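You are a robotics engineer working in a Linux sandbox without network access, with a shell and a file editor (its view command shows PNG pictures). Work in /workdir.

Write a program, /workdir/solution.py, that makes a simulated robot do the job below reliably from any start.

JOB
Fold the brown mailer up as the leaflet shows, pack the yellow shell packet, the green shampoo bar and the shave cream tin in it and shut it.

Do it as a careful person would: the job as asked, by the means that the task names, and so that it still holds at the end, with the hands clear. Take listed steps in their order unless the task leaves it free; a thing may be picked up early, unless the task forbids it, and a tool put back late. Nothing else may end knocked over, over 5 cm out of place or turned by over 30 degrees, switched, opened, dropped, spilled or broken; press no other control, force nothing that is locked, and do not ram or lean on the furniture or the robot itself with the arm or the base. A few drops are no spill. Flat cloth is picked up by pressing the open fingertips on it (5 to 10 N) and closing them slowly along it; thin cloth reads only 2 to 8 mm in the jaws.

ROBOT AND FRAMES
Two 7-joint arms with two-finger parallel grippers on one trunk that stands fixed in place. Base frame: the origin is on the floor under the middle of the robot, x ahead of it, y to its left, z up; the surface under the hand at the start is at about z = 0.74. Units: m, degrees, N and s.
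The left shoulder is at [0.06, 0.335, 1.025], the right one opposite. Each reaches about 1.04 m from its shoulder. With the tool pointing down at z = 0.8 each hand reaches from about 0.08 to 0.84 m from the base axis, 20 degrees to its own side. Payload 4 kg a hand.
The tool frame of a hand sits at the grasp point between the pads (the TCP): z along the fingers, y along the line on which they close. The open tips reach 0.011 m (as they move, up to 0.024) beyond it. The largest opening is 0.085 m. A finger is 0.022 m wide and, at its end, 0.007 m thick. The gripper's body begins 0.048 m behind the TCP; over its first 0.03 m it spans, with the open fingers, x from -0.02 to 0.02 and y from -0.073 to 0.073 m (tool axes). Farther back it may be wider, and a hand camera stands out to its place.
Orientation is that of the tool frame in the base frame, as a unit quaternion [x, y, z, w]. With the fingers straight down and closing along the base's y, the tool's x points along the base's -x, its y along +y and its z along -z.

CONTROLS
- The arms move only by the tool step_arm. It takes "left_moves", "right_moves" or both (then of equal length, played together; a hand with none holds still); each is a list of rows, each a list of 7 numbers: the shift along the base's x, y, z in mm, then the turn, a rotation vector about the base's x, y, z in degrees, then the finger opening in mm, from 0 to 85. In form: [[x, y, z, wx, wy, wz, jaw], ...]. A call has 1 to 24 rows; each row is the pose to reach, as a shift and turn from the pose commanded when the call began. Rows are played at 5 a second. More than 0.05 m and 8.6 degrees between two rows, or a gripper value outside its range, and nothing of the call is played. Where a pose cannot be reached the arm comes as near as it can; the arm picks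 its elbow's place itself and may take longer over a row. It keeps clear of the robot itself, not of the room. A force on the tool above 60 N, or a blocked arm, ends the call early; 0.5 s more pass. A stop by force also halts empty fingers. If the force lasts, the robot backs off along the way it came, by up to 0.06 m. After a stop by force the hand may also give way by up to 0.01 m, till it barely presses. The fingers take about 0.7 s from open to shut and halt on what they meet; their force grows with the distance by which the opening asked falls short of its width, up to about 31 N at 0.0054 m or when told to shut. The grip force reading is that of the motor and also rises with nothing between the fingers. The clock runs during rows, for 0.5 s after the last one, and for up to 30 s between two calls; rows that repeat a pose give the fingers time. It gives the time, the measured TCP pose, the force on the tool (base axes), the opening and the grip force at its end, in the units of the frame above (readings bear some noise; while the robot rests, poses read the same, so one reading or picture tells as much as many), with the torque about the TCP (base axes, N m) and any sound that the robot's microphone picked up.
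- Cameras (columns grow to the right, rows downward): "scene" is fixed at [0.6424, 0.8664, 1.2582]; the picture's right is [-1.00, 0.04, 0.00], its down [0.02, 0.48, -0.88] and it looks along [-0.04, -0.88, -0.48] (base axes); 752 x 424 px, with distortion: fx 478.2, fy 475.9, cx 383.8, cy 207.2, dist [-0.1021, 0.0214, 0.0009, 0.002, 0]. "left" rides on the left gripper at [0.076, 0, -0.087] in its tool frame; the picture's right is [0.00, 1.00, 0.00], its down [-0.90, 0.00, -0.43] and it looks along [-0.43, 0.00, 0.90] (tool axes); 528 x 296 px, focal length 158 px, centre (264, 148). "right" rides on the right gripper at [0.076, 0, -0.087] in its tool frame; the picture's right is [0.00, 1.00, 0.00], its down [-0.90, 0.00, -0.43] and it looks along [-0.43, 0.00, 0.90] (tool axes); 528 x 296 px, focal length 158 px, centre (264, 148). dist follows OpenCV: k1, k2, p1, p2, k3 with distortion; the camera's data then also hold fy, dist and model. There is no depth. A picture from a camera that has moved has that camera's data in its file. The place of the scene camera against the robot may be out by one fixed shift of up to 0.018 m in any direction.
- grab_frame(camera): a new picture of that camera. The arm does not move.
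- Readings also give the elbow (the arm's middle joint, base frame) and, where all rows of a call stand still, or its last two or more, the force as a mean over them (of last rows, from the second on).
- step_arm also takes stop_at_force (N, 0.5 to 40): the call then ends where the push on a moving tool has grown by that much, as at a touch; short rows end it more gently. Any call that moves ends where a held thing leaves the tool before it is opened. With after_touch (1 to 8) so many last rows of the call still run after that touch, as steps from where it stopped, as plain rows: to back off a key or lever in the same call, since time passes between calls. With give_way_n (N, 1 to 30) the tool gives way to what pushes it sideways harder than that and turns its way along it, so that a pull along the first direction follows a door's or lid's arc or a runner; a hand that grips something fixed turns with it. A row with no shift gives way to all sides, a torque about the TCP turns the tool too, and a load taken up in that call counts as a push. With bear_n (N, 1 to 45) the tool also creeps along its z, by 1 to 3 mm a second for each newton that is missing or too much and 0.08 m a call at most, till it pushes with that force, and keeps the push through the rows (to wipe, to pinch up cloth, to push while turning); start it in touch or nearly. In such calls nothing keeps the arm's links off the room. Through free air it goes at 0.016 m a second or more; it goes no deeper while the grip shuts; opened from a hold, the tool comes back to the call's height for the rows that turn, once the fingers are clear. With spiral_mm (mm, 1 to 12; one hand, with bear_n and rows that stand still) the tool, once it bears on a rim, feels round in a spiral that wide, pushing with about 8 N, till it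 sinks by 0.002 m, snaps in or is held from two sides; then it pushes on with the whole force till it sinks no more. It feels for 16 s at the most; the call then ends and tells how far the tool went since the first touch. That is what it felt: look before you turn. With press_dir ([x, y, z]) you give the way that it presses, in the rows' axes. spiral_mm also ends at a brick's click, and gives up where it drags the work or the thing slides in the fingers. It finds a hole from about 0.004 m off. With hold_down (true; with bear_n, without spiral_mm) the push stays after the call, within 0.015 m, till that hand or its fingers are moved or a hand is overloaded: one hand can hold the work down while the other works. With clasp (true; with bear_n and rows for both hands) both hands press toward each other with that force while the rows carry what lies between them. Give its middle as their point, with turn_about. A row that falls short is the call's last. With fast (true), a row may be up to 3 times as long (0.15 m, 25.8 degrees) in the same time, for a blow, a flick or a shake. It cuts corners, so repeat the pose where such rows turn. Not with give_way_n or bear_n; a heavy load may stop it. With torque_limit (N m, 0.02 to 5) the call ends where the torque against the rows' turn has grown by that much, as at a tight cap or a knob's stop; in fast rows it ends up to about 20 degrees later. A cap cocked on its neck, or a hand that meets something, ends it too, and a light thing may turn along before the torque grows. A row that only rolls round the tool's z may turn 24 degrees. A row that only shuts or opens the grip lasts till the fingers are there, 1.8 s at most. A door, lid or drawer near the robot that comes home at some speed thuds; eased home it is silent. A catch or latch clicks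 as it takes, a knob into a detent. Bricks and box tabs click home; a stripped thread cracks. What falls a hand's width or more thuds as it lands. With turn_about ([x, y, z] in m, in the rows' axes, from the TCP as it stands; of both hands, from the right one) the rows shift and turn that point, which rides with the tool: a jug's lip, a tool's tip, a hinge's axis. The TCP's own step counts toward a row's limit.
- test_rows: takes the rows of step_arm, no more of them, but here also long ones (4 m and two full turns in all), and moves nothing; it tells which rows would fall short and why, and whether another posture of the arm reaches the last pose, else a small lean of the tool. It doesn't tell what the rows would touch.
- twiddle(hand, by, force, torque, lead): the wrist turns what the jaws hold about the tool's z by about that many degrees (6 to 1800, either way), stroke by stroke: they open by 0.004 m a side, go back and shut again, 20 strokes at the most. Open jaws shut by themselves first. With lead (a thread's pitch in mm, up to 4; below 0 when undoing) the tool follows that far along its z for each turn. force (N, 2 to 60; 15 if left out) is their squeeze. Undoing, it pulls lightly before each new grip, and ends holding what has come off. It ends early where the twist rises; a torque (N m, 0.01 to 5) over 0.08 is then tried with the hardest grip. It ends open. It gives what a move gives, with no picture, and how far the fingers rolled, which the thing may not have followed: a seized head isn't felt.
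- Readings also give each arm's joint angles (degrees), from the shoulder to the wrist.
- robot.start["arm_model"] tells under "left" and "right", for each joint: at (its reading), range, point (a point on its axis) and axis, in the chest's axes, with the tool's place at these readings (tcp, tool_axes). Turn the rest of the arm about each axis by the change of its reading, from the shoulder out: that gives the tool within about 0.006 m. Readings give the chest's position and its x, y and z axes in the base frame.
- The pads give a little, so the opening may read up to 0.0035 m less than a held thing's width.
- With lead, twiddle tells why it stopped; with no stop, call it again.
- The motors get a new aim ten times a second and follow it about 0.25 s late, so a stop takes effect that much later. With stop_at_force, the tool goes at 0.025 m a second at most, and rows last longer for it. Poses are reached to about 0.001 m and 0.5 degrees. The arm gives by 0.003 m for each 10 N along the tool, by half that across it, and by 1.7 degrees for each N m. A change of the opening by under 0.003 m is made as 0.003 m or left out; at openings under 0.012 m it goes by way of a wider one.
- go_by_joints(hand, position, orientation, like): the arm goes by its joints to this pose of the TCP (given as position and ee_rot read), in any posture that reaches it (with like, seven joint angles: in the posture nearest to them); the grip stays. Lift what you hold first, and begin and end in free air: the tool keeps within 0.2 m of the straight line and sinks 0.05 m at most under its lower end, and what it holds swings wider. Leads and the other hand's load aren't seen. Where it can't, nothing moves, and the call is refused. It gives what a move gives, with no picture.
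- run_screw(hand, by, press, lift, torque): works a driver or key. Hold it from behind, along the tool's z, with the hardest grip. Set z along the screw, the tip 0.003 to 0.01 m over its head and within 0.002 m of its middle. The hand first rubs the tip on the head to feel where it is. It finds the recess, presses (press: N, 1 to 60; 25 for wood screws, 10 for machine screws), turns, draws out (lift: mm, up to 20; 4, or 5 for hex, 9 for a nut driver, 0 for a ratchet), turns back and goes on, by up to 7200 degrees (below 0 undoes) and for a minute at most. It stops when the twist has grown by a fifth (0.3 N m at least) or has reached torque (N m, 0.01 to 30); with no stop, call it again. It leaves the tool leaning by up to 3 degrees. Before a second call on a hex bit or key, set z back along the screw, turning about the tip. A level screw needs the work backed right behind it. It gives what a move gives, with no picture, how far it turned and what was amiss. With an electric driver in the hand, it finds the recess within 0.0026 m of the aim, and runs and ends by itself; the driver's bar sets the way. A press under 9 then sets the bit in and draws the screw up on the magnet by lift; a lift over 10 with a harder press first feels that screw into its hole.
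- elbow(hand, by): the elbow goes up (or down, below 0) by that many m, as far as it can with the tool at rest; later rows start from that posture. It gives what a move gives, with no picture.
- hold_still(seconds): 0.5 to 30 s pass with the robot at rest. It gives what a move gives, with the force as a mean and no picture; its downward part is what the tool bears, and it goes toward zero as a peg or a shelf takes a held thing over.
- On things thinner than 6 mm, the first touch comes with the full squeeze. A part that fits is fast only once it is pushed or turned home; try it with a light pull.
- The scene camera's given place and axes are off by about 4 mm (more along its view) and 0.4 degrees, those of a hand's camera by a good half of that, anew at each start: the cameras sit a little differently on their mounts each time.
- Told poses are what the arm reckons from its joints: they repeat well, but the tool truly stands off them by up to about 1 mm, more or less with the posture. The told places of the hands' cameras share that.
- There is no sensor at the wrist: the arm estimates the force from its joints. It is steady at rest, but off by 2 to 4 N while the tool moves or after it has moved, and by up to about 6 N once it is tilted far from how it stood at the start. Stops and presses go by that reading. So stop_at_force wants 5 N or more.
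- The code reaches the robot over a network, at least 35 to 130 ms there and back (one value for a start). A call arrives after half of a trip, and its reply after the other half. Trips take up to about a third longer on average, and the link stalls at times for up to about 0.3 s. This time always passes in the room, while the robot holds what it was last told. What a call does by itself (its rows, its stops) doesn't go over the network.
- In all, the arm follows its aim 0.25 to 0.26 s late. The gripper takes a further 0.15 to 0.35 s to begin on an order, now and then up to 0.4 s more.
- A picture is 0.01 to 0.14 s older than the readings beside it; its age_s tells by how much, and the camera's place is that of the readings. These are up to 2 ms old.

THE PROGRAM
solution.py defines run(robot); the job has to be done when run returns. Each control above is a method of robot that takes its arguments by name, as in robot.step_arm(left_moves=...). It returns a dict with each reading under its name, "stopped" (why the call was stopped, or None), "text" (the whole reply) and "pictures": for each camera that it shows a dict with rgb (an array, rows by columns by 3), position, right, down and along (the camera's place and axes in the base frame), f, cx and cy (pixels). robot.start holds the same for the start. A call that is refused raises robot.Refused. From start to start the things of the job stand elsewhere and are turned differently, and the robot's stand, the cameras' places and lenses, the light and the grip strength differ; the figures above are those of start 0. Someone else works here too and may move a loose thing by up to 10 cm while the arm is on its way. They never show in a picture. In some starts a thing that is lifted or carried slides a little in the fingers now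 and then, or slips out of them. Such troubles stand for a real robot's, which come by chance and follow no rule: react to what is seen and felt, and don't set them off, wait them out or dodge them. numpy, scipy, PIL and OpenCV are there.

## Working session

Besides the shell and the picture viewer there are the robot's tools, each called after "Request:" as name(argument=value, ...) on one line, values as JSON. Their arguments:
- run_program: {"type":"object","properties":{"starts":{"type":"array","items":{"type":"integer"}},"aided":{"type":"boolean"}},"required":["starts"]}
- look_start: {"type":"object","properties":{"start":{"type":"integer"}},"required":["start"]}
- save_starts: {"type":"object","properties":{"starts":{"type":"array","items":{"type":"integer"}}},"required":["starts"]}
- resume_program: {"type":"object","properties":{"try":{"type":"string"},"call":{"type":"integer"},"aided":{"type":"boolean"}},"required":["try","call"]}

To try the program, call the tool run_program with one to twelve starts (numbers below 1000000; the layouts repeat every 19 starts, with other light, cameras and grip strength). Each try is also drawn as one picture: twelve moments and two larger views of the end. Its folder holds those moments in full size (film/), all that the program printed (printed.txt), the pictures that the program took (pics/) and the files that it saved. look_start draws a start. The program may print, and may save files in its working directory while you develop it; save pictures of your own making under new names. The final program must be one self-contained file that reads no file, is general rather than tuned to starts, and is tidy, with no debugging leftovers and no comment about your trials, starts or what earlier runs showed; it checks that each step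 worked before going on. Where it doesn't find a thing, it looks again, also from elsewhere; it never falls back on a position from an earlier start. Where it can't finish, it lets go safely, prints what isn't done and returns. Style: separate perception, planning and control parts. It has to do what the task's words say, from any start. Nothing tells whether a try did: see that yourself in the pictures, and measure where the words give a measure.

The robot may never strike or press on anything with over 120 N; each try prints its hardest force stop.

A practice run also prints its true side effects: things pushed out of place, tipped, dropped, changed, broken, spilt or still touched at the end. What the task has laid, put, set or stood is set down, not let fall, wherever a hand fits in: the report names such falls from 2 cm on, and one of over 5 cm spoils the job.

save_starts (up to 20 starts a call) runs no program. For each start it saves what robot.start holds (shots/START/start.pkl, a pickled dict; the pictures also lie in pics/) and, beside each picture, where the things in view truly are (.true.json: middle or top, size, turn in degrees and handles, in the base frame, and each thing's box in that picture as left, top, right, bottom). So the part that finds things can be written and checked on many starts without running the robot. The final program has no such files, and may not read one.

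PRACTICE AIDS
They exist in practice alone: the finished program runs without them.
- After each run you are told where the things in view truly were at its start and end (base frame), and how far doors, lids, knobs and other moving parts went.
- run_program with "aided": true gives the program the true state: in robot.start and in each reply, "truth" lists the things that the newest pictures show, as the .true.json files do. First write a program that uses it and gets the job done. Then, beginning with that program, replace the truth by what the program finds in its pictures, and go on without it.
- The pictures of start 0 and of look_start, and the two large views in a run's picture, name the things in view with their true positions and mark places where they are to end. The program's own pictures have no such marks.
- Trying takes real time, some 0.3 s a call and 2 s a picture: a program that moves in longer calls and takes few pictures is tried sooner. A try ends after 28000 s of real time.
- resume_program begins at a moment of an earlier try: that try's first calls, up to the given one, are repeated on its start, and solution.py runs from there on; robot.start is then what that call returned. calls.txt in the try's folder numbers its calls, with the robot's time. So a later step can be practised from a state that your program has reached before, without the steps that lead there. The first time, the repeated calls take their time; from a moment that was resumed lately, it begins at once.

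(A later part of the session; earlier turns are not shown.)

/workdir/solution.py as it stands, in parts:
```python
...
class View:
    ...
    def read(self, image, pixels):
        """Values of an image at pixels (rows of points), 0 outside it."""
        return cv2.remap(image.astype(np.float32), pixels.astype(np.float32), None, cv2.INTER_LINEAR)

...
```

```bash
cd /workdir && cat src/30_planning.py
```

```text
# ======================================================================================
# Planning: fingertip paths in the mailer's frame. sx is -1 for its left side and 1 for its
# right, sy is -1 for its front and 1 for its back.
# ======================================================================================

# point is the place of the middle between the fingertips, shifted by offset along the tool's axes.
Pose = namedtuple('Pose', 'point axes jaw offset', defaults=(vec(0, 0, 0),))
# Poses that are passed in one go, with so many mm and degrees to a row.
Stroke = namedtuple('Stroke', 'poses speed turn', defaults=(40, 8))

HALF = CARD / 2
RIM = 74.0
SHOULDER = vec(60, 335)
ARM_POSTURE = [0, 30, -30, 85, 20, 70, -30]


def at(x, y, z, axes, jaw=0):
    return Pose(vec(x, y, z), axes, jaw)


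def shifted(pose, x, y, z):
    return pose._replace(point=pose.point + vec(x, y, z))


def outward(sx):
    return 90 - 90 * sx


def tool_axes(fingers, camera):
    return np.column_stack([camera, np.cross(fingers, camera), fingers])


def down(camera, lean=0, toward=0):
    """Fingers down with the camera at one azimuth, the wrist then leaned toward another."""
    return rot(heading(toward + 90), lean) @ tool_axes(-Z, heading(camera))


def slanted(camera, *wrist):
    """As down, with the wrist in a given direction from the fingertips."""
    return down(camera, np.degrees(np.arccos(unit(wrist)[2])), azimuth_of(wrist))


def standoff(axes, normal, fingers=(-1, 1)):
    """How far the ends of the shut fingers stand out from their middle against a face's normal."""
    corners = [(x, finger * y, z) for x in (-PAD_HALF, PAD_HALF) for finger in fingers
               for y, z in ((0, 0), (PAD, 0), (FINGER, -6.5))]
    return (-(corners @ axes.T) @ normal).max()


def against(point, normal, axes, gap=0.0):
    """Shut fingers on the face of a panel whose middle plane passes the point."""
    return Pose(point + normal * (HALF + gap + standoff(axes, normal)), axes, 0)


def finger_against(point, normal, axes, finger, jaw, gap=0.0):
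    """One finger of an open hand on the face of a panel; finger is its sign along the tool's y."""
    tip = point + normal * (HALF + gap + standoff(axes, normal, [finger]))
    return Pose(tip, axes, jaw, Y * finger * jaw / 2)


def finger_toward(axes, direction):
    return 1 if axes[:, 1] @ direction > 0 else -1


def end_wall(sy, angle, radius, x):
    """A point of the front or back wall at a fold angle, and the normal of its outer face."""
    c, s = cos_sin(angle)
    return vec(x, sy * (FLOOR_Y + radius * c), HALF + radius * s), vec(0, sy * s, -c)


def side_wall(sx, angle, radius, y=0):
    c, s = cos_sin(angle)
    return vec(sx * (FLOOR_X + radius * c), y, HALF + radius * s), vec(sx * s, 0, -c)


def lid_plane(angle):
    """The lid's hinge, the direction along the lid and its inner normal, at a fold angle."""
    c, s = cos_sin(angle)
    return vec(0, 60, 72.5), vec(0, -s, c), vec(0, -c, -s)


def tuck_flap(lid, tuck, radius, x):
    hinge, along, _ = lid_plane(lid)
    _, flap, inner = lid_plane(lid + tuck)
    return hinge + along * LID + flap * radius + X * x, -inner


def lookout(index):
    """Poses in the base frame from which the two cameras survey the table."""
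    x, y, z, azimuth = ((500, 0, 200, 0), (600, -100, 260, 0), (450, 0, 280, 60))[index]
    return {'left': at(x, y + 250, z, down(azimuth), 85), 'right': at(x - 30, y - 170, z, down(azimuth), 85)}


def beside(sx, azimuth, jaw=14, distance=240):
    """A hand upright and clear of the mailer, on its own side."""
    return at(sx * distance, -30, 130, down(azimuth), jaw)


def walls_closed(mailer):
    return min(mailer.state['left wall'], mailer.state['right wall']) > 70


def overview(sx, aslant):
    """A view from above, best for flaps that lie on the table, or aslant, which takes in the back wall and lid."""
    if aslant:
        return at(240 * sx, -40, 170, down(outward(sx), 25, outward(sx)), 85)
    return at(200 * sx, -70, 210, down(90 + 45 * sx), 85)


def floor_hold(sx):
    """The way down between the walls to the floor, with the wrist leaning away from the other arm."""
    on_floor = at(46 * sx, -4, 12, down(outward(sx), 8, outward(sx)), 14)
    return [shifted(on_floor, 100 * sx, -26, 100), shifted(on_floor, 10 * sx, -20, 85),
            shifted(on_floor, 7 * sx, -4, 55), on_floor]


def flap_hold():
    """The way down to the right side wall while it lies flat, well clear of the front and back wall."""
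    on_flap = at(200, 0, 12, down(0, 20, 0), 85)
    return [shifted(on_flap, 20, -30, 110), shifted(on_flap, 0, -15, 60), on_flap]


def rim_hold(sx):
    on_rim = at(102 * sx, -18, 82, down(outward(sx), 25, outward(sx)), 60)
    return [shifted(on_rim, 100 * sx, -2, 45), shifted(on_rim, 15 * sx, 0, 22), on_rim]


def clearance(mailer, board):
    """The least distance between the board and those parts of the mailer that are near the table."""
    points = mailer.edge_points()
    beyond = np.abs(board.to_own(points[points[:, 2] < TABLE + 60])[:, :2]) - BOARD.outline.max(0)
    return (np.linalg.norm(np.maximum(beyond, 0), axis=1) + np.minimum(beyond.max(1), 0)).min()


def work_place(mailer, board, table_edge):
    """Square to the robot, where both hands reach the flaps still to be folded and have room beside the board.

    While the lid lies flat, the blank stays near the table's edge, clear of what stands behind it.
    """
    ys = np.arange(225, 400, 5)
    xs, room, yaw, shape = np.interp(ys, (230, 300), (474, 445)), 25, mailer.state['yaw'], mailer
    if mailer.state['back'] < 70:
        xs = np.clip(table_edge + 240, 444, np.maximum(xs - 16, 444))
        room, yaw, shape = 16, -90, mailer.copy(dict.fromkeys(mailer.slabs, 0.0))
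    elif walls_closed(mailer):
        room = 140
    places = [vec(max(x, table_edge + 100), y, yaw) for x, y in zip(xs, ys)]
    return next((place for place in places if clearance(shape.copy(zip(PLACE, place)), board) > room), places[-1])


def slide_grips(places, table_edge):
    """A spot for each hand on flat panels, far apart, on the table and within reach at all places."""
    spots = [(133, 0), (205, 0), (120, 95), (50, 95)]
    if places[0].state['front'] < 10:
        spots += [(120, -92), (50, -95)]
    spots = [vec(sx * x, y, 0) for sx in SIDE for x, y in spots] + [vec(x, 190, 0) for x in (-50, 50)]

    def usable(sx):
        tracks = [np.array([place.to_base(spot) for place in places]) for spot in spots]
        reaches = [np.linalg.norm(track[:, :2] - SHOULDER * (1, -sx), axis=1) for track in tracks]
        return [(spot, track) for spot, track, reach in zip(spots, tracks, reaches)
                if track[:, 0].min() > table_edge + 50 and 290 < reach.min() and reach.max() < 700]

    def worth(left, right, gap):
        return min(np.linalg.norm(left - right), 260) + 0.3 * min(gap, 260) - 0.3 * np.linalg.norm(left + right)
    pairs = [(left, right, (left_track - right_track)[:, 1].min())
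             for left, left_track in usable(-1) for right, right_track in usable(1)]
    pairs = [pair for pair in pairs if pair[2] > 160]
    return dict(zip(SIDE.values(), max(pairs, key=lambda pair: worth(*pair)))) if pairs else None


def slide_route(mailer, goal, board):
    """Places (x, y, yaw) through which the mailer slides to the goal without sweeping the board."""
    start = vec(*(mailer.state[name] for name in PLACE))
    change = vec(*(goal - start)[:2], wrap(goal[2] - start[2]))

    def route(bulge):
        return [start + change * t + Y * bulge * np.sin(np.pi * t) ** 0.5 for t in np.linspace(0, 1, 9)[1:-1]]

    def room(bulge):
        return min(clearance(mailer.copy(zip(PLACE, place)), board) for place in route(bulge))
    bulge = next((bulge for bulge in range(0, 100, 10) if room(bulge) > 18), 100)
    return [mailer.copy(zip(PLACE, place)) for place in route(bulge) + [start + change]]


def slide_stretch(mailer, goal, board, table_edge):
    """The longest first part of the way to the goal that one pair of grips can do, and these grips."""
    places = slide_route(mailer, goal, board)
    for count in range(len(places), 0, -1):
        grips = slide_grips([mailer] + places[:count], table_edge)
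        if grips:
            return places[:count], grips
    return None, None


def pry(edge, azimuth, side, radius, jaw, overlap, roll, advance=0, last_roll=0, last_lean=35):
    """Gets a fingertip under the edge of a flap that lies flat on the table.

    One fingertip is pressed against the edge and lifts it by friction as the hand rolls over the
    other, which lies toward side. A small turn puts that other one into the gap, and the hand
    leans back over it. Returns the pose over the edge and the strokes from there.
    """
    normal, edge, span = heading(azimuth), vec(*edge, 0), jaw + PAD
    upright, swing = down(azimuth + 180), np.degrees(2.6 / span)
    lifter = vec(PAD_HALF, -finger_toward(upright, side) * span / 2, 0)
    wedge = vec(PAD_HALF, -lifter[1], -span * np.tan(np.radians(roll)))
    corners = np.array([(x, y, 0) for x in (-PAD_HALF, PAD_HALF) for y in (-jaw / 2 - PAD, jaw / 2 + PAD)])

    def axes(yaw, rolled, lean):
        return (rot(np.cross(Z, normal), lean) @ rot(np.cross(Z, side), rolled)
                @ rot(np.cross(side, normal), yaw) @ upright)

    def skimming(tool, offset):
        return -((corners - offset) @ tool.T)[:, 2].min()

    def lifted(depth, z):
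        return edge - normal * (depth + radius - np.sqrt(radius ** 2 - z ** 2)) + Z * z
    level = axes(swing, 0, 0)
    push = [Pose(edge + normal * gap, level, jaw, lifter) for gap in (4, -overlap)]
    lift = []
    for t in np.linspace(0, 1, 7):
        tool = axes(swing, roll * t, 5 * t * t)
        lift.append(Pose(lifted(overlap + advance * t, skimming(tool, lifter)), tool, jaw, lifter))
    tool = axes(0, roll, 5)
    gap = lift[-1].point + tool @ (wedge - lifter)
    swap = [lift[-1]._replace(axes=tool), Pose(gap - normal * advance / 4, axes(-swing, roll, 7), jaw, wedge)]
    lean = []
    for t in np.linspace(0, 1, 7)[1:]:
        tool = axes(-1.5 * swing, roll + (last_roll - roll) * t, 7 + (last_lean - 7) * t)
        z = max(gap[2], 0.5 + skimming(tool, wedge))
        lean.append(Pose(lifted(overlap * (1 - t / 2) + 1.25 * advance, z) + side * span, tool, jaw, wedge))
    ready = Pose(edge + normal * 6 + Z * 5, level, jaw, lifter)
    return ready, [Stroke(push, 4), Stroke(lift, 3, 1.5), Stroke(swap, 40, 2), Stroke(lean, 40, 4)]


def before_front(angle):
    """The right hand before the front wall at some angle.

    It leans toward the robot as far as there is room for the wrist, and aside to keep off the left shoulder.
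    """
    return rot(X, np.interp(angle, (15, 65, 150), (21, 30, 37))) @ down(90, 12, 0)


def raise_front(overlap):
    """From flat to 65 degrees."""
    ready, strokes = pry((22, -FLOOR_Y - WALL), 270, X, WALL, 30, overlap, 12, last_roll=12, last_lean=20)
    under = strokes[-1].poses[-1]
    poses = [Pose(under.point + vec(0, 3, 6), before_front(0), 0, vec(PAD_HALF, 0, under.offset[2] - 3))]
    for angle in (30, 40, 52):
        point, normal = end_wall(-1, angle, WALL, 50)
        poses.append(Pose(point + normal * HALF, before_front(angle), 0, vec(PAD_HALF, 0, -13)))
    return ready, strokes + [Stroke(poses + [push_front(65)])]


def push_front(angle):
    return against(*end_wall(-1, angle, 60, 35), before_front(angle))


def carry_back(angle, lean=70):
    """The back wall and lid at an angle, with the tuck flap's left edge lying on the fingers."""
    point, normal = end_wall(1, angle, 207, -TUCK_X)
    c, s = cos_sin(angle)
    thickness = FINGER * s + PAD_HALF * abs(c) / cos_sin(lean)[1]
    return Pose(point + normal * (HALF + thickness), down(0, lean, 180), 0, -22 * Z)


def raise_back(overlap):
    """From flat to 50 degrees."""
    ready, strokes = pry((-TUCK_X, 283), 180, -Y, 1e4, 20, overlap, 13, advance=4)
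    poses = [carry_back(angle, lean) for angle, lean in ((12, 50), (22, 60), (35, 68), (50, 70))]
    return ready, strokes + [Stroke(poses, 40, 5)]


def push_end(sy, angle, x=None, radius=60):
    """The left hand on the outside of the front or back wall."""
    if sy > 0:
        axes, middle = slanted(0, -0.35, 0.42, 0.84), 0
    else:
        axes, middle = slanted(0, -0.5, np.interp(angle, (90, 140), (0.05, -0.2)), 0.84), -20
    return against(*end_wall(sy, angle, radius, middle if x is None else x), axes)


def from_side(sx, lean, back=0, twist=0):
    """The wrist leaning out to one side and by some degrees back, the camera on top but twisted toward the lid."""
    return down(outward(-sx) + sx * (back - twist), lean, outward(sx) + sx * back)


def ear_lookout(sx):
    """The way to a low view of the ears. The wrist leans away from the robot first, so that it stays bent."""
    return [at(225 * sx, -15, 100, slanted(90 + 50 * sx, 0.3 * sx, 0.3, 0.9)),
            at(200 * sx, 0, 70, slanted(90 + 70 * sx, 0.6 * sx, 0.25, 0.75)),
            at(190 * sx, 0, 45, from_side(sx, 45, 0, 15))]


def push_ear(sx, sy, angle, gap=0):
    """A hand that reaches in low from the side, on the outer face of an ear."""
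    c, s = cos_sin(angle)
    back = sy * np.interp(angle, (0, 130, 160), (12, 0, -6))
    if sy > 0:
        axes, radius = from_side(sx, 60, back), 29
    else:
        axes = from_side(sx, np.interp(angle, (-40, 90), (46, 55)), back, 42)
        radius = np.interp(angle, (-40, 40), (46, 29))
    return against(vec(sx * (EAR_X + radius * c), sy * (60 - radius * s), 16), vec(sx * s, sy * c, 0), axes, gap)


def fold_ear(sx, sy, angle):
    """The way round or over an ear that stands at an angle, the stroke that folds it and the way out."""
    start = int(np.clip(angle + 9, -40, 60))
    if sy > 0:
        ready = push_ear(sx, sy, start, 22)
        way_in = [at(185 * sx, 90, 38, from_side(sx, 55, 4, 10)),
                  shifted(ready, 56 * sx, 20, 15)._replace(axes=from_side(sx, 58, 6)), shifted(ready, 20 * sx, 14, 4)]
    else:
        ready = shifted(push_ear(sx, sy, start), 0, -32, 0)
        way_in = [at(170 * sx, -40, 85, from_side(sx, 45, 5, 35)),
                  shifted(ready, 14 * sx, 0, 70)._replace(axes=from_side(sx, 45, -3, 42)),
                  shifted(ready, 4 * sx, 0, 25)]
    stroke = [push_ear(sx, sy, step) for step in (*range(start, 130, 20), 135, 150, 160)]
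    clear = push_ear(sx, sy, 80, 6)
    away = shifted(clear, 65 * sx, 0, 15)._replace(axes=from_side(sx, 55, 4 * sy, 25))
    return way_in + [ready], stroke, [push_ear(sx, sy, step) for step in (140, 120, 100)] + [clear, away]


def nudge_end(sy):
    """The left hand reaches round the end of the front or back wall and nudges it upright."""
    axes = from_side(-1, 60, 14) if sy > 0 else from_side(-1, 46, -6, 42)
    ready, upright = (against(*end_wall(sy, angle, 36, -78), axes) for angle in (68, 97))
    way = [shifted(ready, -85, -10 * sy, 12)._replace(axes=from_side(-1, 50, 4 * sy, 25)), shifted(ready, -40, 0, 5)]
    return way + [ready] + [upright] * 4 + [ready] + way[::-1]


def push_side(sx, angle, radius):
    return against(*side_wall(sx, angle, radius), from_side(sx, 45))


def raise_side(sx, overlap):
    """From flat to 55 degrees."""
    length = CHAIN_END - FLOOR_X
    ready, strokes = pry((sx * CHAIN_END, -11), outward(sx), Y, length, 15, overlap, 17, advance=2)
    poses = []
    for angle, depth in ((12, 12), (20, 16), (32, 18), (45, 20)):
        point, normal = side_wall(sx, angle, length)
        poses.append(Pose(point + normal * HALF, from_side(sx, 45), 0, vec(PAD_HALF, 0, -depth)))
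    return ready, strokes + [Stroke(poses + [push_side(sx, 55, 120)], 40, 5)]


ROLL_Y = -8
WALL_FACE = FLOOR_X + 2.5


def astride(sx, lean=0):
    """Jaws across a side wall, with the camera tipped away from the lid."""
    return rot(X, 18) @ down(90, lean, outward(sx))


def rolling(sx, angle, radius, lean, jaw=None):
    """One finger on the inner wall as it is rolled over by an angle, the other outside the upright side wall."""
    (c, s), (strip_c, strip_s) = cos_sin(angle), cos_sin(min(angle, 90))
    point = vec(sx * (FLOOR_X - STRIP * strip_s - radius * s), ROLL_Y, HALF + WALL + STRIP * strip_c + radius * c)
    axes, normal = astride(sx, lean), vec(sx * c, 0, s)
    finger = finger_toward(axes, -sx * X)
    if jaw is None:
        jaw = (WALL_FACE - sx * finger_against(point, normal, axes, finger, 0).point[0]) / cos_sin(lean)[0]
    return finger_against(point, normal, axes, finger, jaw)


def roll_over(sx):
    """From the hand behind the upright side wall to the inner wall just past level."""
    climb_up = [against(*side_wall(sx, 90, 90, ROLL_Y), from_side(sx, 40)),
                against(*side_wall(sx, 90, 95, ROLL_Y), astride(sx, 35))]
    over = ((0, 16, 35, 15), (25, 16, 35, 22), (50, 15, 30, 29), (75, 15, 25, 31), (95, 15, 20), (110, 16, 15))
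    return [Stroke(climb_up), Stroke([rolling(sx, *step) for step in over], 6)]


def retake_roll(sx, wall):
    """The way onto a rolled side wall that has sprung out to an angle, and the stroke that rights it."""
    def behind(angle):
        axes = astride(sx, np.interp(angle, (60, 90), (28, 20)))
        return finger_against(*side_wall(sx, angle, 60, ROLL_Y), axes, finger_toward(axes, sx * X), 54)
    ready = shifted(behind(wall), 12 * sx, 0, 0)
    return ([shifted(ready, 20 * sx, 0, 85), shifted(ready, 6 * sx, 0, 45)],
            Stroke([ready] + [behind(angle) for angle in np.linspace(wall, 90, 5)], 8))


def roll_down(sx):
    return Stroke([rolling(sx, *step) for step in ((122, 22, 10), (132, 32, 5), (142, 45, 0), (152, 54, 0))], 6)


def pinch_wall(sx, z, jaw, span=None):
    """Jaws on both faces of a side wall, placed as if the outer one touched at the opening span."""
    return at(sx * (WALL_FACE - (span or jaw) / 2), ROLL_Y, z, astride(sx), jaw)


def lock_tabs(sx):
    """Pinches the double wall low down, so that the tabs slide along the floor, and draws them into their slots."""
    return [Stroke([pinch_wall(sx, 14, 36), pinch_wall(sx, 10, 30)], 4),
            Stroke([pinch_wall(sx, 10, 24)] + [pinch_wall(sx, 11, 20)] * 2, 4),
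            Stroke([pinch_wall(sx, 11, 14, 16)] * 3, 4),
            Stroke([pinch_wall(sx, 12, 0, 12)] * 5, 4),
            Stroke([pinch_wall(sx, 5, 0, 11)] * 3, 2),
            Stroke([pinch_wall(sx, 10, 24, 10)] * 4, 4)]


def over_strip(sx):
    """The way up out of the pinch, to shut fingers just over the top of the side wall."""
    ready = at(93 * sx, -3, 86, astride(sx))
    return [at(95 * sx, -12, 88, astride(sx), 24)] + [shifted(ready, 0, -6, 4)] * 2 + [ready]


GRIP_HEIGHT = 3.0


def grasp(good, body, mailer, azimuth, lift=0, jaw=85):
    """The jaws across a good's width, with the camera near an azimuth."""
    if not good.round:
        azimuth += wrap(body.state['yaw'] - mailer.state['yaw'] - azimuth, 180)
    underside = body.origin + Z * (body.slabs['good'].thickness - good.height)
    return Pose(mailer.to_own(underside) + Z * (GRIP_HEIGHT + lift), down(azimuth), jaw)


def grasp_azimuth(good, body, mailer, last):
    """A camera azimuth inside the wrist's range that leaves room beside the mailer, if possible near the last."""
    across = (body.state['yaw'] - mailer.state['yaw']) % 180
    options = np.arange(0, 181, 45) if good.round else across + vec(-180, 0, 180)
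    edges, balls = mailer.to_own(mailer.edge_points()), hand_balls(85)

    def worth(azimuth):
        point, axes = grasp(good, body, mailer, azimuth)[:2]
        centres = point + (balls[:, :3] - Z * tip_beyond_tcp(85)) @ axes.T
        room = (np.linalg.norm(edges[:, None] - centres, axis=-1) - balls[:, 3]).min()
        return min(room, 30) - abs(azimuth - last) / 20
    return max(options[(options > -35) & (options < 225)], key=worth)


def camera_azimuth(pose):
    """The azimuth of the right hand's camera, counted within the wrist's range."""
    return (azimuth_of(pose.axes[:, 0]) + 80) % 360 - 80


def carry_low(start):
    """From a pose over the board round the mailer's wing to its side, just above the other goods."""
    (x, y, _), azimuth = start.point, camera_azimuth(start)
    out = 290 if y > -10 else min(max(x, 200), 290)
    return [start, at(max(x, out), y, 46, start.axes, start.jaw),
            at(out, -10, 46, down((azimuth + 225) / 2), start.jaw), at(200, -30, 46, down(225), start.jaw)]


def over_box(jaw):
    """From beside the mailer to above its middle, the jaws along its length and the camera away from the lid."""
    return [at(195, -30, 110, down(225), jaw), at(80, -20, 110, down(270), jaw), at(0, -8, 110, down(270), jaw)]


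def lower_in(pile, slide, jaw):
    """Down onto a pile, with a good that has slid toward the camera by so much."""
    steps = ((0, 88), (0, 70), (4, pile + 12), (4, max(pile - 12, 0)))
    return [at(0, y + slide, z, down(270), jaw) for y, z in steps]


def reach_beside(top):
    """The way to shut fingers over a good that lies against the right wall."""
    over = at(max(top[0], 122), min(top[1], 10), 62, from_side(1, 25))
    return [shifted(over, 50, 0, 60), over]


def reach_inside(sx, top):
    """The way to shut fingers over a good in the mailer."""
    over = at(np.clip(top[0], -58, 58), np.clip(top[1], -10, 6), 62, down(outward(sx), 8, outward(sx)))
    return [at(146 * sx, -30, 112, over.axes), shifted(over, 5 * sx, -12, 40), over]


def inward_shift(good, top, lowest):
    """How a good has to move to leave room for the wings and the tuck flap, or to carry the others if it is lowest."""
    side, front = 10 if lowest else 46, np.max(good.outline) - 52
    if abs(top[0]) < side and top[1] > front:
        return None
    return vec(np.clip(top[0], 8 - side, side - 8), max(top[1], front + 7), top[2]) - top


def grip_tuck(lid, angle, reach, jaw):
    """The left hand level beside the lid, its jaws across the tuck flap."""
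    return Pose(tuck_flap(lid, angle, 35, -reach)[0], rot(X, lid + angle) @ tool_axes(X, -Z), jaw)


def fold_wing(sx, lid):
    """The front finger swings the wing round, then both pinch it against the lid.

    Returns the pose to start from, the strokes up to the pinch and the way out, which ends with a view of the wing.
    """
    axes, jaw = down(outward(sx), 65, outward(sx)), 46
    hinge, along, inner = lid_plane(lid)
    root, front = hinge + along * 48 + X * sx * LID_X, finger_toward(axes, -Y)

    def swung(angle, gap=0):
        c, s = cos_sin(angle)
        return finger_against(root + 38 * (X * sx * c + inner * s), X * sx * s - inner * c, axes, front, jaw, gap)

    def pinched(depth, opening, slack=0):
        return Pose(root - X * sx * depth - inner * (HALF + slack), axes, opening, -Y * front * opening / 2)
    strokes = [Stroke([swung(angle) for angle in range(0, 91, 15)], 8),
               Stroke([pinched(15, jaw, 7), pinched(30, jaw - 4, 3)], 8),
               Stroke([pinched(32, opening) for opening in (32, 22, 16, 12, 12)])]
    way_out = [pinched(32, 20), pinched(30, 40, 3)] + [pinched(depth, jaw, 7) for depth in (30, 10, -15, -80)]
    return swung(0, 15), strokes, [Stroke(way_out, 15), Stroke([shifted(way_out[-1], 0, -90, 0)] * 3)]


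def shut_lid(lid, tuck):
    """One fingertip on the lid and one on the tuck flap steer the flap in behind the front wall.

    Returns the pose to start from and the strokes from there.
    """
    x, axes = 20, down(180, 28, 0)

    def on_tuck(lid_angle, tuck_angle, radius, gap=0, jaw=62):
        point, normal = tuck_flap(lid_angle, tuck_angle, radius, x)
        return Pose(point + normal * (HALF + gap) + Y * jaw / 2, axes, jaw, -X * PAD_HALF)

    def on_both(lid_angle, tuck_angle, setback, radius, gap=0):
        hinge, along, inner = lid_plane(lid_angle)
        rear = hinge + along * (LID - setback) - inner * HALF + X * x
        point, normal = tuck_flap(lid_angle, tuck_angle, radius, x)
        front = point + normal * (HALF + gap)
        span = rear - front
        return Pose((rear + front) / 2, rot(X, azimuth_of(span[1:])) @ axes, np.linalg.norm(span), -X * PAD_HALF)
    bent = min(lid + 12, 48)
    bend = [on_tuck(lid, tuck, 33), on_tuck((lid + bent) / 2, 85, 35), on_tuck(bent, 102, 36)]
    lower = ((12, 102, 14, 36), (22, 104, 20, 37), (35, 108, 26, 38), (48, 113, 30, 38))
    enter = ((56, 113, 30, 38), (64, 112, 30, 36), (70, 107, 30, 32), (74, 100, 28, 28, 8), (82, 95, 25, 18, 20),
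             (88, 90, 22, 8, 30))
    return on_tuck(lid, tuck, 33, 15), [Stroke(bend + [on_both(*step) for step in lower if step[0] >= bent], 8),
                                        Stroke([on_both(*step) for step in enter], 5)]
```

```bash
cd /workdir && head -c 29000 src/50_job.py
```

```text
# ======================================================================================
# The job
# ======================================================================================

BASE = Body({}, None)


def ear(sx, sy):
    return f'{SIDE[sx]} {END[sy]} ear'


class Job:
    """The leaflet's steps. One hand holds the mailer down while the other folds.

    Each step does what is left of it, so that it can be begun anew after a mishap.
    """

    def __init__(self, robot):
        self.hands = Hands(robot)
        self.cameras = {hand: Camera(robot.start['pictures'][hand]) for hand in self.hands.arms}
        self.first_views = [self.view(hand, robot.start['pictures'][hand]) for hand in self.cameras]
        self.mailer = self.board = self.table_edge = None
        self.holds = {}
        self.unsure = set()
        self.packed = []

    def steps(self):
        return [('find the mailer and the goods', self.survey),
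                ('slide the mailer to where both hands reach it', self.square_up),
                ('fold the front wall up', self.fold_front),
                ('fold the back wall up', self.fold_back),
                ('crease both walls', self.crease_walls),
                *((f'fold the {SIDE[sx]} ears in', partial(self.fold_ears, sx)) for sx in (1, -1)),
                ('set the front and back wall upright', self.square_walls),
                *((f'roll the {SIDE[sx]} wall over', partial(self.close_side, sx)) for sx in (1, -1)),
                *((f'pack the {good.name}', partial(self.pack, good)) for good in GOODS),
                ('fold the tuck flap in', self.fold_tuck),
                *((f'fold the {SIDE[sx]} wing in', partial(self.fold_wing, sx)) for sx in (-1, 1)),
                ('shut the lid', self.shut)]

    # ---- Shared moves and looks ----

    def move(self, speed=40, turn=8, **paths):
        self.hands.move(self.mailer, paths, speed, turn)

    def travel(self, **paths):
        self.hands.travel(self.mailer, paths)

    def play(self, hand, strokes):
        for poses, speed, turn in strokes:
            self.hands.move(self.mailer, {hand: poses}, speed, turn)

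    def view(self, hand, picture=None):
        return View(picture or self.hands.picture(hand), self.cameras[hand], self.hands.blockers(hand))

    def views(self):
        return [self.view(hand) for hand in self.cameras]

    def angle(self, hinge):
        return self.mailer.state[hinge]

    def expect(self, angles):
        self.mailer = self.mailer.copy(angles)

    def look(self, *doubtful, leeway=20):
        """Finds the mailer again, and the angles of the hinges in doubt wherever they stand."""
        before, fit = self.mailer, track_mailer(self.mailer, self.views(), doubtful)
        if fit.agreement < 0.35 or fit.count < 15:
            raise Failure('the mailer cannot be made out')
        self.mailer = fit.body
        ends = (-FLOOR_X * X, FLOOR_X * X)
        if np.linalg.norm(self.mailer.to_base(ends) - before.to_base(ends), axis=1).max() > leeway:
            raise Failure('the mailer has moved')

    def check(self, hinge, least):
        self.look(hinge)
        if self.angle(hinge) < least:
            raise Failure(f'the {hinge} panel springs back too far')

    def stand_by(self, sx, azimuth=90, jaw=14, distance=240):
        """Brings a hand upright beside the mailer, turning it the way round that its wrist allows."""
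        hand = SIDE[sx]
        self.release(hand)
        middle = 90 + 30 * sx
        start = middle + wrap(azimuth_of(self.hands.pose(self.mailer, hand).axes[:, 0]) - middle)
        self.travel(**{hand: [beside(sx, start, jaw, distance)]})
        if self.hands.wrist_flipped(hand):
            start = 90
            self.travel(**{hand: [shifted(self.hands.pose(self.mailer, hand), 40 * sx, -10, 130)]})
            self.hands.take_posture(self.mailer, hand, shifted(beside(sx, start, jaw, distance), 40 * sx, -10, 130))
        self.travel(**{hand: [beside(sx, angle, jaw, distance) for angle in ((start + azimuth) / 2, azimuth)]})

    def hold(self, hand, route, force=30):
        """Presses the mailer to the table under the end of a route, whose second pose is still above it."""
        self.travel(**{hand: route[:2]})
        self.look()
        self.holds[hand] = route
        if self.hands.move(self.mailer, {hand: route[1:]}, stop_at_force=15):
            raise Failure('something is in the way of the holding hand')
        self.hands.hold_down(self.mailer, hand, force)
        self.mailer = untipped(self.mailer)

    def release(self, hand):
        if hand in self.holds:
            self.travel(**{hand: self.holds.pop(hand)[::-1]})

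    def hold_box(self, sx, route, force=30):
        """The hand of one side holds the box at the work place, and the other stands by."""
        self.centre(sx)
        if SIDE[sx] not in self.holds:
            self.stand_by(-sx)
            self.stand_by(sx, outward(sx))
            self.hold(SIDE[sx], route, force)

    def raise_flap(self, hand, hinge, angle, plan, overlaps):
        """Pries a flat flap up, with another overlap each time it slips off."""
        self.unsure = {hinge}
        for overlap in overlaps:
            ready, strokes = plan(overlap)
            self.travel(**{hand: [shifted(ready, 0, 0, 50)]})
            self.look()
            self.travel(**{hand: [shifted(ready, 0, 0, 20), ready]})
            self.play(hand, strokes)
            self.expect({hinge: angle - 6})
            self.look(hinge)
            if self.angle(hinge) > angle - 20:
                return
            self.move(**{hand: [shifted(self.hands.pose(self.mailer, hand), 0, 0, 30)]})
        raise Failure(f'the {hinge} panel does not lift')

    def draw_back(self, hand):
        """Loosens a hand's grip and draws it back along its fingers, then up."""
        here = self.hands.pose(BASE, hand)
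        loose = here._replace(jaw=min(self.hands.width(hand) + 10, 85))
        with suppress(OutOfReach):
            self.hands.move(BASE, {hand: [loose] * 3})
        if here.point[2] < 260:
            with suppress(OutOfReach):
                self.hands.move(BASE, {hand: [shifted(loose, *(-70 * here.axes[:, 2]))]}, 20)
            here = self.hands.pose(BASE, hand)
            clear = shifted(here, np.clip(480 - here.point[0], -40, 40), 0, max(130 - here.point[2], 30))
            with suppress(OutOfReach):
                self.hands.move(BASE, {hand: [clear]}, 20)

    def let_go(self):
        """Sets down what is carried and clears both hands; one that holds the mailer goes last, the way it came."""
        carrying, self.hands.carrying = self.hands.carrying, False
        if carrying and self.hands.holds_something('right'):
            self.hands.touch_down(BASE, 'right', 150)
        holds, self.holds = self.holds, {}
        for hand in SIDE.values():
            if hand not in holds:
                self.draw_back(hand)
        for hand, route in holds.items():
            height = min(self.hands.tip(self.mailer, hand)[2] + 10, route[0].point[2])
            self.travel(**{hand: [pose for pose in route[::-1] if pose.point[2] >= height]})

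    def regroup(self):
        """After a mishap: clears the hands and takes a fresh look at the mailer."""
        self.let_go()
        if self.mailer:
            for sx, hand in SIDE.items():
                try:
                    self.stand_by(sx, jaw=85)
                except OutOfReach:
                    self.hands.take_posture(self.mailer, hand, at(240 * sx, -30, 260, down(90)))
            aslant = walls_closed(self.mailer) or 'back' in self.unsure
            self.travel(**{hand: [overview(sx, aslant)] for sx, hand in SIDE.items()})
            self.look(*self.unsure, leeway=np.inf)

    # ---- Getting ready ----

    def survey(self):
        for hand, pose in lookout(0).items():
            self.hands.take_posture(BASE, hand, pose)
        for attempt in range(3):
            self.hands.travel(BASE, {hand: [pose] for hand, pose in lookout(attempt).items()})
            views = self.views()
            blank = find_blank(views)
            views += self.first_views
            if blank:
                blank = refine(blank, views, PLACE, self.cameras.values()).body
                self.board, self.table_edge = find_board(views), find_table_edge(views)
                if self.board:
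                    self.mailer = blank
                    return
        raise Failure('the mailer or the goods are not in sight')

    def off_place(self):
        """The work place, if the mailer is too far from it."""
        goal = work_place(self.mailer, self.board, self.table_edge)
        x, y, yaw = vec(*(self.angle(name) for name in PLACE)) - goal
        return goal if abs(x) > 13 or not -9 < y < 16 or abs(wrap(yaw)) > 4 else None

    def square_up(self):
        """Slides the blank into place; views of it from all round show how each camera sits on its hand."""
        self.slide_blank()
        views = []
        for azimuth, x in ((180, 150), (0, 240)):
            self.travel(left=[at(-190, 20, 130, down(90), 85), at(-x, 20, 110, down(azimuth), 85)],
                        right=[at(190, 0, 130, down(90), 85), at(x, 0, 110, down(180 - azimuth), 85)])
            self.look()
            views += self.views()
        self.mailer = refine(self.mailer, views, PLACE, self.cameras.values()).body

    def slide_blank(self):
        """Drags the blank to the work place under the fingertips of both hands."""
        def over(z):
            return {hand: [Pose(BASE.to_own(self.mailer.to_base(spot + Z * z)), down(0), 0)]
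                    for hand, spot in grips.items()}
        for _ in range(7):
            goal = self.off_place()
            if goal is None:
                return
            places, grips = slide_stretch(self.mailer, goal, self.board, self.table_edge)
            if not grips:
                break
            for hand in grips:
                self.release(hand)
            self.hands.travel(BASE, over(120))
            self.look()
            self.hands.travel(BASE, over(8))
            self.drag(grips, places)
            self.hands.travel(BASE, over(140))
            self.look(leeway=np.inf)
        raise Failure('the mailer does not slide into place')

    def centre(self, sx):
        """Drags the box to the work place by its floor, if need be. With goods in it, it is pushed by its rim."""
        for _ in range(3):
            goal = self.off_place()
            if goal is None:
                return
            place = self.mailer.copy(zip(PLACE, goal))
            aside = self.mailer.to_own(place.origin)[0]
            if self.packed:
                sx = -1 if aside > 0 else 1
            hand = SIDE[sx]
            self.stand_by(-sx, distance=240 + max(0, -sx * aside))
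            if hand not in self.holds:
                self.stand_by(sx, outward(sx))
                self.hold(hand, (rim_hold if self.packed else floor_hold)(sx), 10)
            self.drag([hand], [place])
            self.release(hand)
            self.look(leeway=np.inf)

    def drag(self, hands, places):
        """The fingertips press lightly on the mailer and take it along, a little farther for the arms' give."""
        self.hands.move(BASE, {hand: [self.hands.pose(BASE, hand)] * 5 for hand in hands}, bear_n=10)
        paths = {}
        for hand in hands:
            spot, here = self.hands.pose(self.mailer, hand).point, self.hands.pose(BASE, hand)
            points = [BASE.to_own(place.to_base(spot)) for place in places]
            points += [points[-1] + 5 * unit(points[-1] - here.point)] * 2
            paths[hand] = [here._replace(point=point) for point in points]
        self.hands.move(BASE, paths, 10, bear_n=10, press_dir=[0, 0, -1])
        self.mailer = untipped(places[-1])

    # ---- Front and back wall ----

    def fold_front(self):
        self.slide_blank()
        holder = at(5, 25, 12, down(90, 20, 90), 85)
        self.travel(left=[shifted(holder, -60, 20, 110)], right=[at(170, -130, 110, down(90), 30)])
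        self.hold('left', [shifted(holder, 0, 20, 100), shifted(holder, 0, 10, 40), holder])
        if self.angle('front') < 30:
            self.raise_flap('right', 'front', 65, raise_front, (7, 9, 5.5, 8))
        else:
            ready = push_front(self.angle('front') - 12)
            self.travel(right=[shifted(ready, 0, -25, 60), shifted(ready, 0, -25, 0)])
        self.move(right=[push_front(angle) for angle in (75, 90, 105, 120, 135)])
        self.move(right=[push_front(angle) for angle in (140, 145, 150, 154, 158)])
        self.hands.wait(4)
        self.travel(right=[push_front(angle) for angle in (140, 120, 100, 75)] + [at(60, -110, 100, before_front(0))])
        self.expect({'front': 86, ear(-1, -1): -20, ear(1, -1): -20})
        self.check('front', 60)

    def fold_back(self):
        """Lifts the back wall by the tuck flap's edge, which leaves the lid's own creases unbent."""
        self.release('left')
        self.slide_blank()
        if max(self.angle('back'), self.angle('floor')) > 15:
            self.stand_by(-1)
            self.stand_by(1)
            self.hold('right', flap_hold())
            self.travel(left=[at(-200, 250, 130, down(30), 16), at(-130, 280, 110, down(0), 16)])
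        else:
            on_floor = at(0, 0, 12, down(90, 20, 270), 85)
            self.travel(left=[at(-110, 230, 90, down(0), 16)], right=[at(60, -110, 110, on_floor.axes, 85)])
            self.hold('right', [shifted(on_floor, 20, -40, 98), shifted(on_floor, 0, -32, 78), on_floor], 35)
        self.raise_flap('left', 'back', 50, raise_back, (4.5, 6, 3.5, 7))
        self.move(turn=5, left=[carry_back(angle) for angle in (65, 80, 88)])
        self.travel(left=[carry_back(angle) for angle in (75, 60, 42)])
        self.expect({'back': 40, 'lid': 2})
        self.check('back', 30)

    def crease_walls(self):
        """Goes on from the lid lying on the left hand; after a mishap, that hand first gets behind it again."""
        if not self.holds:
            if self.angle('back') <= 70:
                self.fold_back()
            else:
                self.stand_by(-1)
                self.stand_by(1)
        self.release('right')
        self.unsure = {'back', 'front'}
        self.hold('right', flap_hold())
        start = min(self.angle('back'), 85)
        if start > 70:
            self.travel(left=[shifted(carry_back(start), -30, 0, 0), shifted(carry_back(start - 6), -30, 0, 0),
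                              carry_back(start - 6)])
        self.move(left=[carry_back(angle) for angle in (55, 70, 85, 100, 118) if angle > start]
                  + [push_end(1, 120, -55, 200), push_end(1, 120)])
        self.crease(1)
        behind, before = push_end(1, 0).axes, push_end(-1, 0).axes
        self.move(left=[push_end(1, 60, -30), at(-30, 120, 55, behind), at(-200, 120, 60, behind),
                        at(-205, 0, 90, before), at(-60, -95, 95, before)]
                  + [push_end(-1, angle, radius=62) for angle in (66, 85, 100, 112)])
        self.crease(-1)
        self.travel(left=[at(-30, -85, 100, before), at(-190, -60, 100, before)])
        self.stand_by(-1)
        self.look('front', 'back')
        if min(self.angle('front'), self.angle('back')) < 75:
            raise Failure('the front or back wall does not stay up')
        self.stand_by(-1, 180)
        self.hold('left', floor_hold(-1))
        self.expect({wall: min(self.angle(wall), 90) for wall in END.values()})
        self.stand_by(1)

    def crease(self, sy):
        """Presses a wall far over, so that it springs back no farther than upright."""
        self.move(left=[push_end(sy, angle) for angle in (120, 128, 135, 140, 146)])
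        for _ in range(3):
            self.hands.bear(self.mailer, 'left', 28, 18, (0, -0.36 * sy, -0.93))
        self.move(left=[push_end(sy, angle) for angle in (150, 135, 120, 100, 80)])
        self.expect({END[sy]: 98, 'lid': -6, ear(-1, sy): -44, ear(1, sy): -44})

    # ---- Ears and side walls ----

    def fold_ears(self, sx):
        """The holding hand also keeps the walls from leaning in, where the ears would dig into the card."""
        hand, ears = SIDE[sx], {ear(sx, sy): sy for sy in (1, -1)}
        self.hold_box(-sx, floor_hold(-sx))
        self.unsure = set(ears)
        self.travel(**{hand: ear_lookout(sx)})
        self.look(*ears)
        for _ in range(3):
            for name, sy in ears.items():
                if self.angle(name) < 60:
                    way_in, stroke, way_out = fold_ear(sx, sy, self.angle(name))
                    self.travel(**{hand: way_in})
                    self.move(**{hand: stroke})
                    self.hands.wait(3)
                    self.move(**{hand: way_out})
                    self.expect({name: 86, END[sy]: 86})
            self.travel(**{hand: ear_lookout(sx)[-1:]})
            self.look(*ears)
            if min(map(self.angle, ears)) >= 60:
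                return
        raise Failure(f'the {hand} ears do not stay in')

    def square_walls(self):
        """Walls that lean out would hold their ears too high for the side walls to roll over them."""
        self.hold_box(1, floor_hold(1))
        self.unsure = set()
        approach = ear_lookout(-1)
        near = np.linalg.norm(self.hands.tip(self.mailer, 'left') - approach[-1].point) < 30
        self.travel(left=approach[2 * near:] + nudge_end(1) + nudge_end(-1) + approach[-1:])
        self.expect(dict.fromkeys(END.values(), 89))
        self.look(*END.values())
        self.travel(left=approach[::-1])
        if min(map(self.angle, END.values())) < 82:
            raise Failure('the front or back wall still leans out')

    def close_side(self, sx):
        hand = SIDE[sx]
        wall, strip, inner = (f'{hand} {name}' for name in ('wall', 'strip', 'inner wall'))
        self.hold_box(-sx, floor_hold(-sx))
        self.unsure = {wall}
        clicks = self.hands.clicks
        if self.angle(inner) < 30:
            self.raise_side(sx)
            self.play(hand, roll_over(sx))
        else:
            way_in, stroke = retake_roll(sx, self.angle(wall))
            self.travel(**{hand: way_in})
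            self.play(hand, [stroke])
        self.expect({wall: 48, strip: 43, inner: 62})
        self.play(hand, [roll_down(sx)] + lock_tabs(sx))
        self.travel(**{hand: over_strip(sx)})
        for force in (22, 32):
            self.hands.bear(self.mailer, hand, force, 14)
            if self.hands.clicks > clicks:
                self.expect({wall: 90, strip: 92, inner: 87, ear(sx, -1): 90, ear(sx, 1): 90, 'front': 88, 'back': 88})
                break
        self.travel(**{hand: [at(93 * sx, -10, 90, astride(sx)), at(115 * sx, -25, 100, astride(sx, 15))]})
        self.stand_by(sx)
        self.look(wall)
        if self.angle(wall) < 85 or self.angle(strip) < 70:
            raise Failure(f'the tabs of the {hand} wall do not click in')

    def raise_side(self, sx):
        hand, wall = SIDE[sx], f'{SIDE[sx]} wall'
        if self.angle(wall) < 15:
            self.raise_flap(hand, wall, 55, partial(raise_side, sx), (6, 8, 4.5, 7))
        else:
            ready = push_side(sx, self.angle(wall) - 5, 130)
            self.travel(**{hand: [shifted(ready, 45 * sx, 0, 30), shifted(ready, 45 * sx, 0, 0), ready]})
        steps = ((55, 120), (65, 100), (75, 70), (85, 60), (92, 60))
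        self.move(**{hand: [push_side(sx, *step) for step in steps]})
        self.hands.wait(2)

    # ---- Packing ----

    def pile(self):
        return CARD + sum(good.height for good in self.packed)

    def ready_to_pack(self):
        self.stand_by(-1, jaw=85)
        self.stand_by(1, 180, 85)

    def pack(self, good):
        self.unsure = set()
        self.centre(1)
        body = self.locate(good)
        if body:
            self.stow(good, self.pick(good, body))
        else:
            self.travel(right=over_box(85))
        self.settle(good)
        self.packed.append(good)

    def find_lying(self, good, near, radius):
        """A good outside the mailer, on the board or on the table."""
        views = [self.view('right')]
        body = find_good(good, views, TABLE + BOARD.thickness, near, radius)
        if body and (np.abs(self.board.to_own(body.origin)[:2]) > BOARD.outline.max(0)).any():
            body = find_good(good, views, TABLE, body.origin, 25)
        return body if body and self.mailer.to_own(body.origin)[0] > 125 else None

    def locate(self, good):
        """Looks for a good round the board, from two sides, then on the way to the mailer and beside it.

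        One that is too near the mailer to be gripped is drawn away from it.
        """
        self.ready_to_pack()
        board, near = self.mailer.to_own(self.board.origin) * (1, 1, 0), vec(160, -30, 0)
        for spot, azimuth in [(board, 180), (board, 110), ((board + near) / 2, 180)] + [(near, 180)] * 3:
            self.travel(right=[Pose(spot + (30, 0, 170), down(azimuth), 85)])
            body = self.find_lying(good, self.mailer.to_base(spot), 230)
            if body and self.mailer.to_own(body.origin)[0] > 170:
                return body
            if spot is near:
                top = find_beside(good, self.view('right'), self.mailer)
                if top is None:
                    break
                self.shove('right', reach_beside(top), (205 - top[0], -30 - top[1], 0))
        return None

    def shove(self, hand, route, shift):
        """Presses lightly on the good under the end of a route, draws it along and goes back."""
        self.travel(**{hand: route})
        if self.hands.touch_down(self.mailer, hand, route[-1].point[2] - 8):
            self.hands.bear(self.mailer, hand, 8, 4)
            moved = shifted(self.hands.pose(self.mailer, hand), *shift)
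            self.hands.move(self.mailer, {hand: [moved] * 3}, 5, bear_n=8, press_dir=[0, 0, -1])
        above = shifted(self.hands.pose(self.mailer, hand), 0, 0, 30)
        self.travel(**{hand: [above] + route[-2::-1]})

    def hover(self, good, body):
        """Brings the open jaws over a good. Returns the camera's azimuth."""
        last = camera_azimuth(self.hands.pose(self.mailer, 'right'))
        azimuth = grasp_azimuth(good, body, self.mailer, last)
        above = grasp(good, body, self.mailer, azimuth, 100)
        self.travel(right=[above._replace(axes=down((last + azimuth) / 2)), above])
        return azimuth

    def approach(self, good, body):
        """Comes down over a good, following it if it is moved meanwhile. Returns it and the camera's azimuth.

        One that does not show from right above it is looked for again from elsewhere.
        """
        for _ in range(4):
            before, azimuth = body, self.hover(good, body)
            body = self.find_lying(good, before.origin, 130)
            if same_place(before, body):
                self.travel(right=[grasp(good, body, self.mailer, azimuth, 40)])
                body = self.find_lying(good, before.origin, 130)
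            if same_place(before, body):
                return body, azimuth
            if body is None:
                body = self.locate(good)
                if body is None:
                    raise Failure(f'the {good.name} has gone from its place')
                if same_place(before, body):
                    return body, self.hover(good, body)
        raise Failure(f'the {good.name} does not lie still')

    def pick(self, good, body):
        """Grips a good gently and lifts it."""
        def over(z, jaw):
            return grasp(good, body, self.mailer, azimuth, z, jaw)
        body, azimuth = self.approach(good, body)
        wide = good.width + 14
        self.travel(right=[over(28, wide)])
        self.hands.move(self.mailer, {'right': [over(0, wide)]}, 4, stop_at_force=8)
        height = self.hands.tip(self.mailer, 'right')[2] - over(0, wide).point[2]
        if height > 8:
            raise Failure(f'a finger has no room beside the {good.name}')
        height = height + 1 if height > 2 else 0
        self.move(right=[over(height, good.width + 6)] + [over(height, good.grip)] * 4)
        self.hands.carrying = True
        self.move(15, right=[over(35, good.grip)])
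        return body

    def slide_in_fingers(self, good, body):
        """How far the good now sits toward the camera from the middle of the pads."""
        if not self.hands.holds_something('right'):
            raise Failure(f'the {good.name} is not in the fingers')
        ahead = self.hands.aim['right'].axes[:, 0]
        x, y, z = BASE.to_base(self.hands.tip(BASE, 'right'))
        held = good_body(good, z - GRIP_HEIGHT, x=x, y=y, yaw=azimuth_of(ahead), level=body.state['level'])
        seen = fit_good(held, [self.view('right')], (12, 7, 4, 2), z=3)
        return (seen.origin - held.origin) @ ahead if seen else 0.0

    def stow(self, good, body):
        """Sets the good down in the middle of the mailer, on those that are in it."""
        tight, wide = good.grip, good.width + 10
        outside = carry_low(self.hands.pose(self.mailer, 'right'))
        self.move(30, right=outside)
        self.look()
        self.move(30, right=over_box(tight))
        for _ in range(3):
            self.look(leeway=60)
            route = lower_in(self.pile(), self.slide_in_fingers(good, body), tight)
            self.travel(right=route[:1])
            if not self.hands.move(self.mailer, {'right': route[1:-1]}, 5, stop_at_force=8):
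                self.hands.move(self.mailer, {'right': route[-1:]}, 3, stop_at_force=6)
            if self.hands.tip(self.mailer, 'right')[2] < RIM - good.height:
                break
            self.travel(right=[route[0], over_box(tight)[-1]])
        else:
            self.move(30, right=over_box(tight)[::-1] + outside[::-1])
            raise Failure(f'the {good.name} does not go into the mailer')
        self.hands.carrying = False
        here = self.hands.pose(self.mailer, 'right')
        loose = here._replace(jaw=wide)
        way_out = [here._replace(jaw=good.width + 4), loose, loose, shifted(loose, 0, -2, 20), over_box(wide)[-1]]
        self.hands.travel(self.mailer, {'right': way_out + over_box(85)[-1:] * 2}, 25)

    def settle(self, good):
        """From above the mailer, checks that a good is in it. One that has landed askew is drawn inward."""
        for tries_left in (2, 1, 0):
            top = find_inside(good, self.view('right'), self.mailer, self.pile())
            self.travel(right=over_box(85)[::-1])
            if top is None:
                raise Failure(f'the {good.name} is not to be seen in the mailer')
            shift = inward_shift(good, top, not self.packed)
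            if shift is None or not tries_left:
                return
            sx = 1 if top[0] > -10 else -1
            self.stand_by(sx, outward(sx))
            self.stand_by(-sx, outward(-sx))
            self.hold(SIDE[-sx], rim_hold(-sx), 25)
            self.shove(SIDE[sx], reach_inside(sx, top), shift)
            self.ready_to_pack()
            self.travel(right=over_box(85))

    # ---- The lid ----

    def fold_tuck(self):
        self.unsure = {'lid', 'tuck'}
        self.hold_box(1, rim_hold(1), 25)
        start = self.angle('tuck')
        self.travel(left=[at(-220, 30, 200, down(180, 50, 180), 40), grip_tuck(self.angle('lid'), start, 170, 40)])
        self.look()
        grip = partial(grip_tuck, self.angle('lid'))
        self.travel(left=[grip(start, 100, 40)])
        self.move(left=[grip(start, 56, jaw) for jaw in (40, 20, 0, 0, 0, 0)])
        self.move(turn=6, left=[grip(angle, 56, 0) for angle in np.linspace(start, 120, 9)])
        self.hands.wait(2)
        self.move(left=[grip(angle, 56, 0) for angle in (120, 103, 87, 70)]
                  + [grip(70, reach, 35) for reach in (56, 56, 56, 56, 100, 170)])
        self.expect({'tuck': 67})
        self.check('tuck', 45)

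    def fold_wing(self, sx):
        hand, wing = SIDE[sx], f'{SIDE[sx]} wing'
        self.unsure = {'lid', wing}
        self.hold_box(-sx, rim_hold(-sx), 25)
        self.travel(**{hand: [shifted(fold_wing(sx, self.angle('lid'))[0], 60 * sx, 0, 15)]})
        self.look()
        ready, strokes, way_out = fold_wing(sx, self.angle('lid'))
        self.travel(**{hand: [ready]})
        self.play(hand, strokes)
        self.hands.wait(4)
        self.play(hand, way_out)
        self.expect({wing: 98})
        self.check(wing, 80)

    def shut(self):
        self.unsure = {'lid', 'tuck'}
        if self.angle('lid') < 70:
            self.hold_box(-1, rim_hold(-1), 25)
            ready = shut_lid(self.angle('lid'), self.angle('tuck'))[0]
            self.travel(right=[at(220, 20, 200, down(150, 15, 0), 62), shifted(ready, 100, 0, 15)])
            self.look()
            ready, strokes = shut_lid(self.angle('lid'), self.angle('tuck'))
            self.travel(right=[shifted(ready, 0, 0, 15), ready])
            self.
```

```bash
cd /workdir && tail -c +29001 src/50_job.py; python3 - <<'E'
import ast,re
s=open('solution.py').read(); t=ast.parse(s)
names=set()
for n in ast.walk(t):
    if isinstance(n,(ast.FunctionDef,ast.ClassDef)): names.add(n.name)
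for n in t.body:
    if isinstance(n,ast.Assign):
        for x in ast.walk(n):
            if isinstance(x,ast.Name) and isinstance(x.ctx,ast.Store): names.add(x.id)
    if isinstance(n,(ast.Import,ast.ImportFrom)):
        for a in n.names: names.add(a.asname or a.name)
print('UNUSED',[n for n in names if len(re.findall(r'\b'+n+r'\b',s))<2])
for f in ast.walk(t):
    if isinstance(f,ast.FunctionDef):
        st={x.id for x in ast.walk(f) if isinstance(x,ast.Name) and isinstance(x.ctx,ast.Store)}|{a.arg for a in f.args.args}
        ld={x.id for x in ast.walk(f) if isinstance(x,ast.Name) and isinstance(x.ctx,ast.Load)}
        u=st-ld-{'_','self'}
        if u: print(f.name,u)
E
```

```text
play('right', strokes)
        else:
            self.travel(right=[at(120, -45, 150, down(150), 14), at(20, -45, 110, down(150), 14)])
            self.hands.touch_down(self.mailer, 'right', 40)
        self.hands.bear(self.mailer, 'right', 15, 12)
        self.move(8, right=[shifted(self.hands.pose(self.mailer, 'right'), 0, 0, 40)])
        self.travel(right=[at(150, -70, 150, down(150), 85)])
        self.stand_by(-1, jaw=85)
        self.expect({'lid': 90, 'tuck': 88})
        self.check('lid', 82)


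def attempt(job, name, step, refusal):
    """Does a step; after a mishap, looks afresh and takes it up again. Tells whether it got done."""
    for repeat in range(4):
        try:
            if repeat:
                job.regroup()
            step()
            return True
        except (Failure, refusal) as error:
            print(f'Trying to {name}: {error}.')
    return False


def run(robot):
    job = Job(robot)
    todo = job.steps()
    while todo and attempt(job, *todo[0], robot.Refused):
        todo.pop(0)
    if not todo:
        print('The mailer is folded, packed and shut.')
        return
    print('Not done: ' + '; '.join(name for name, _ in todo) + '.')
    try:
        job.let_go()
    except (Failure, robot.Refused) as error:
        print(f'The hands could not be drawn clear: {error}.')
UNUSED ['run']
```

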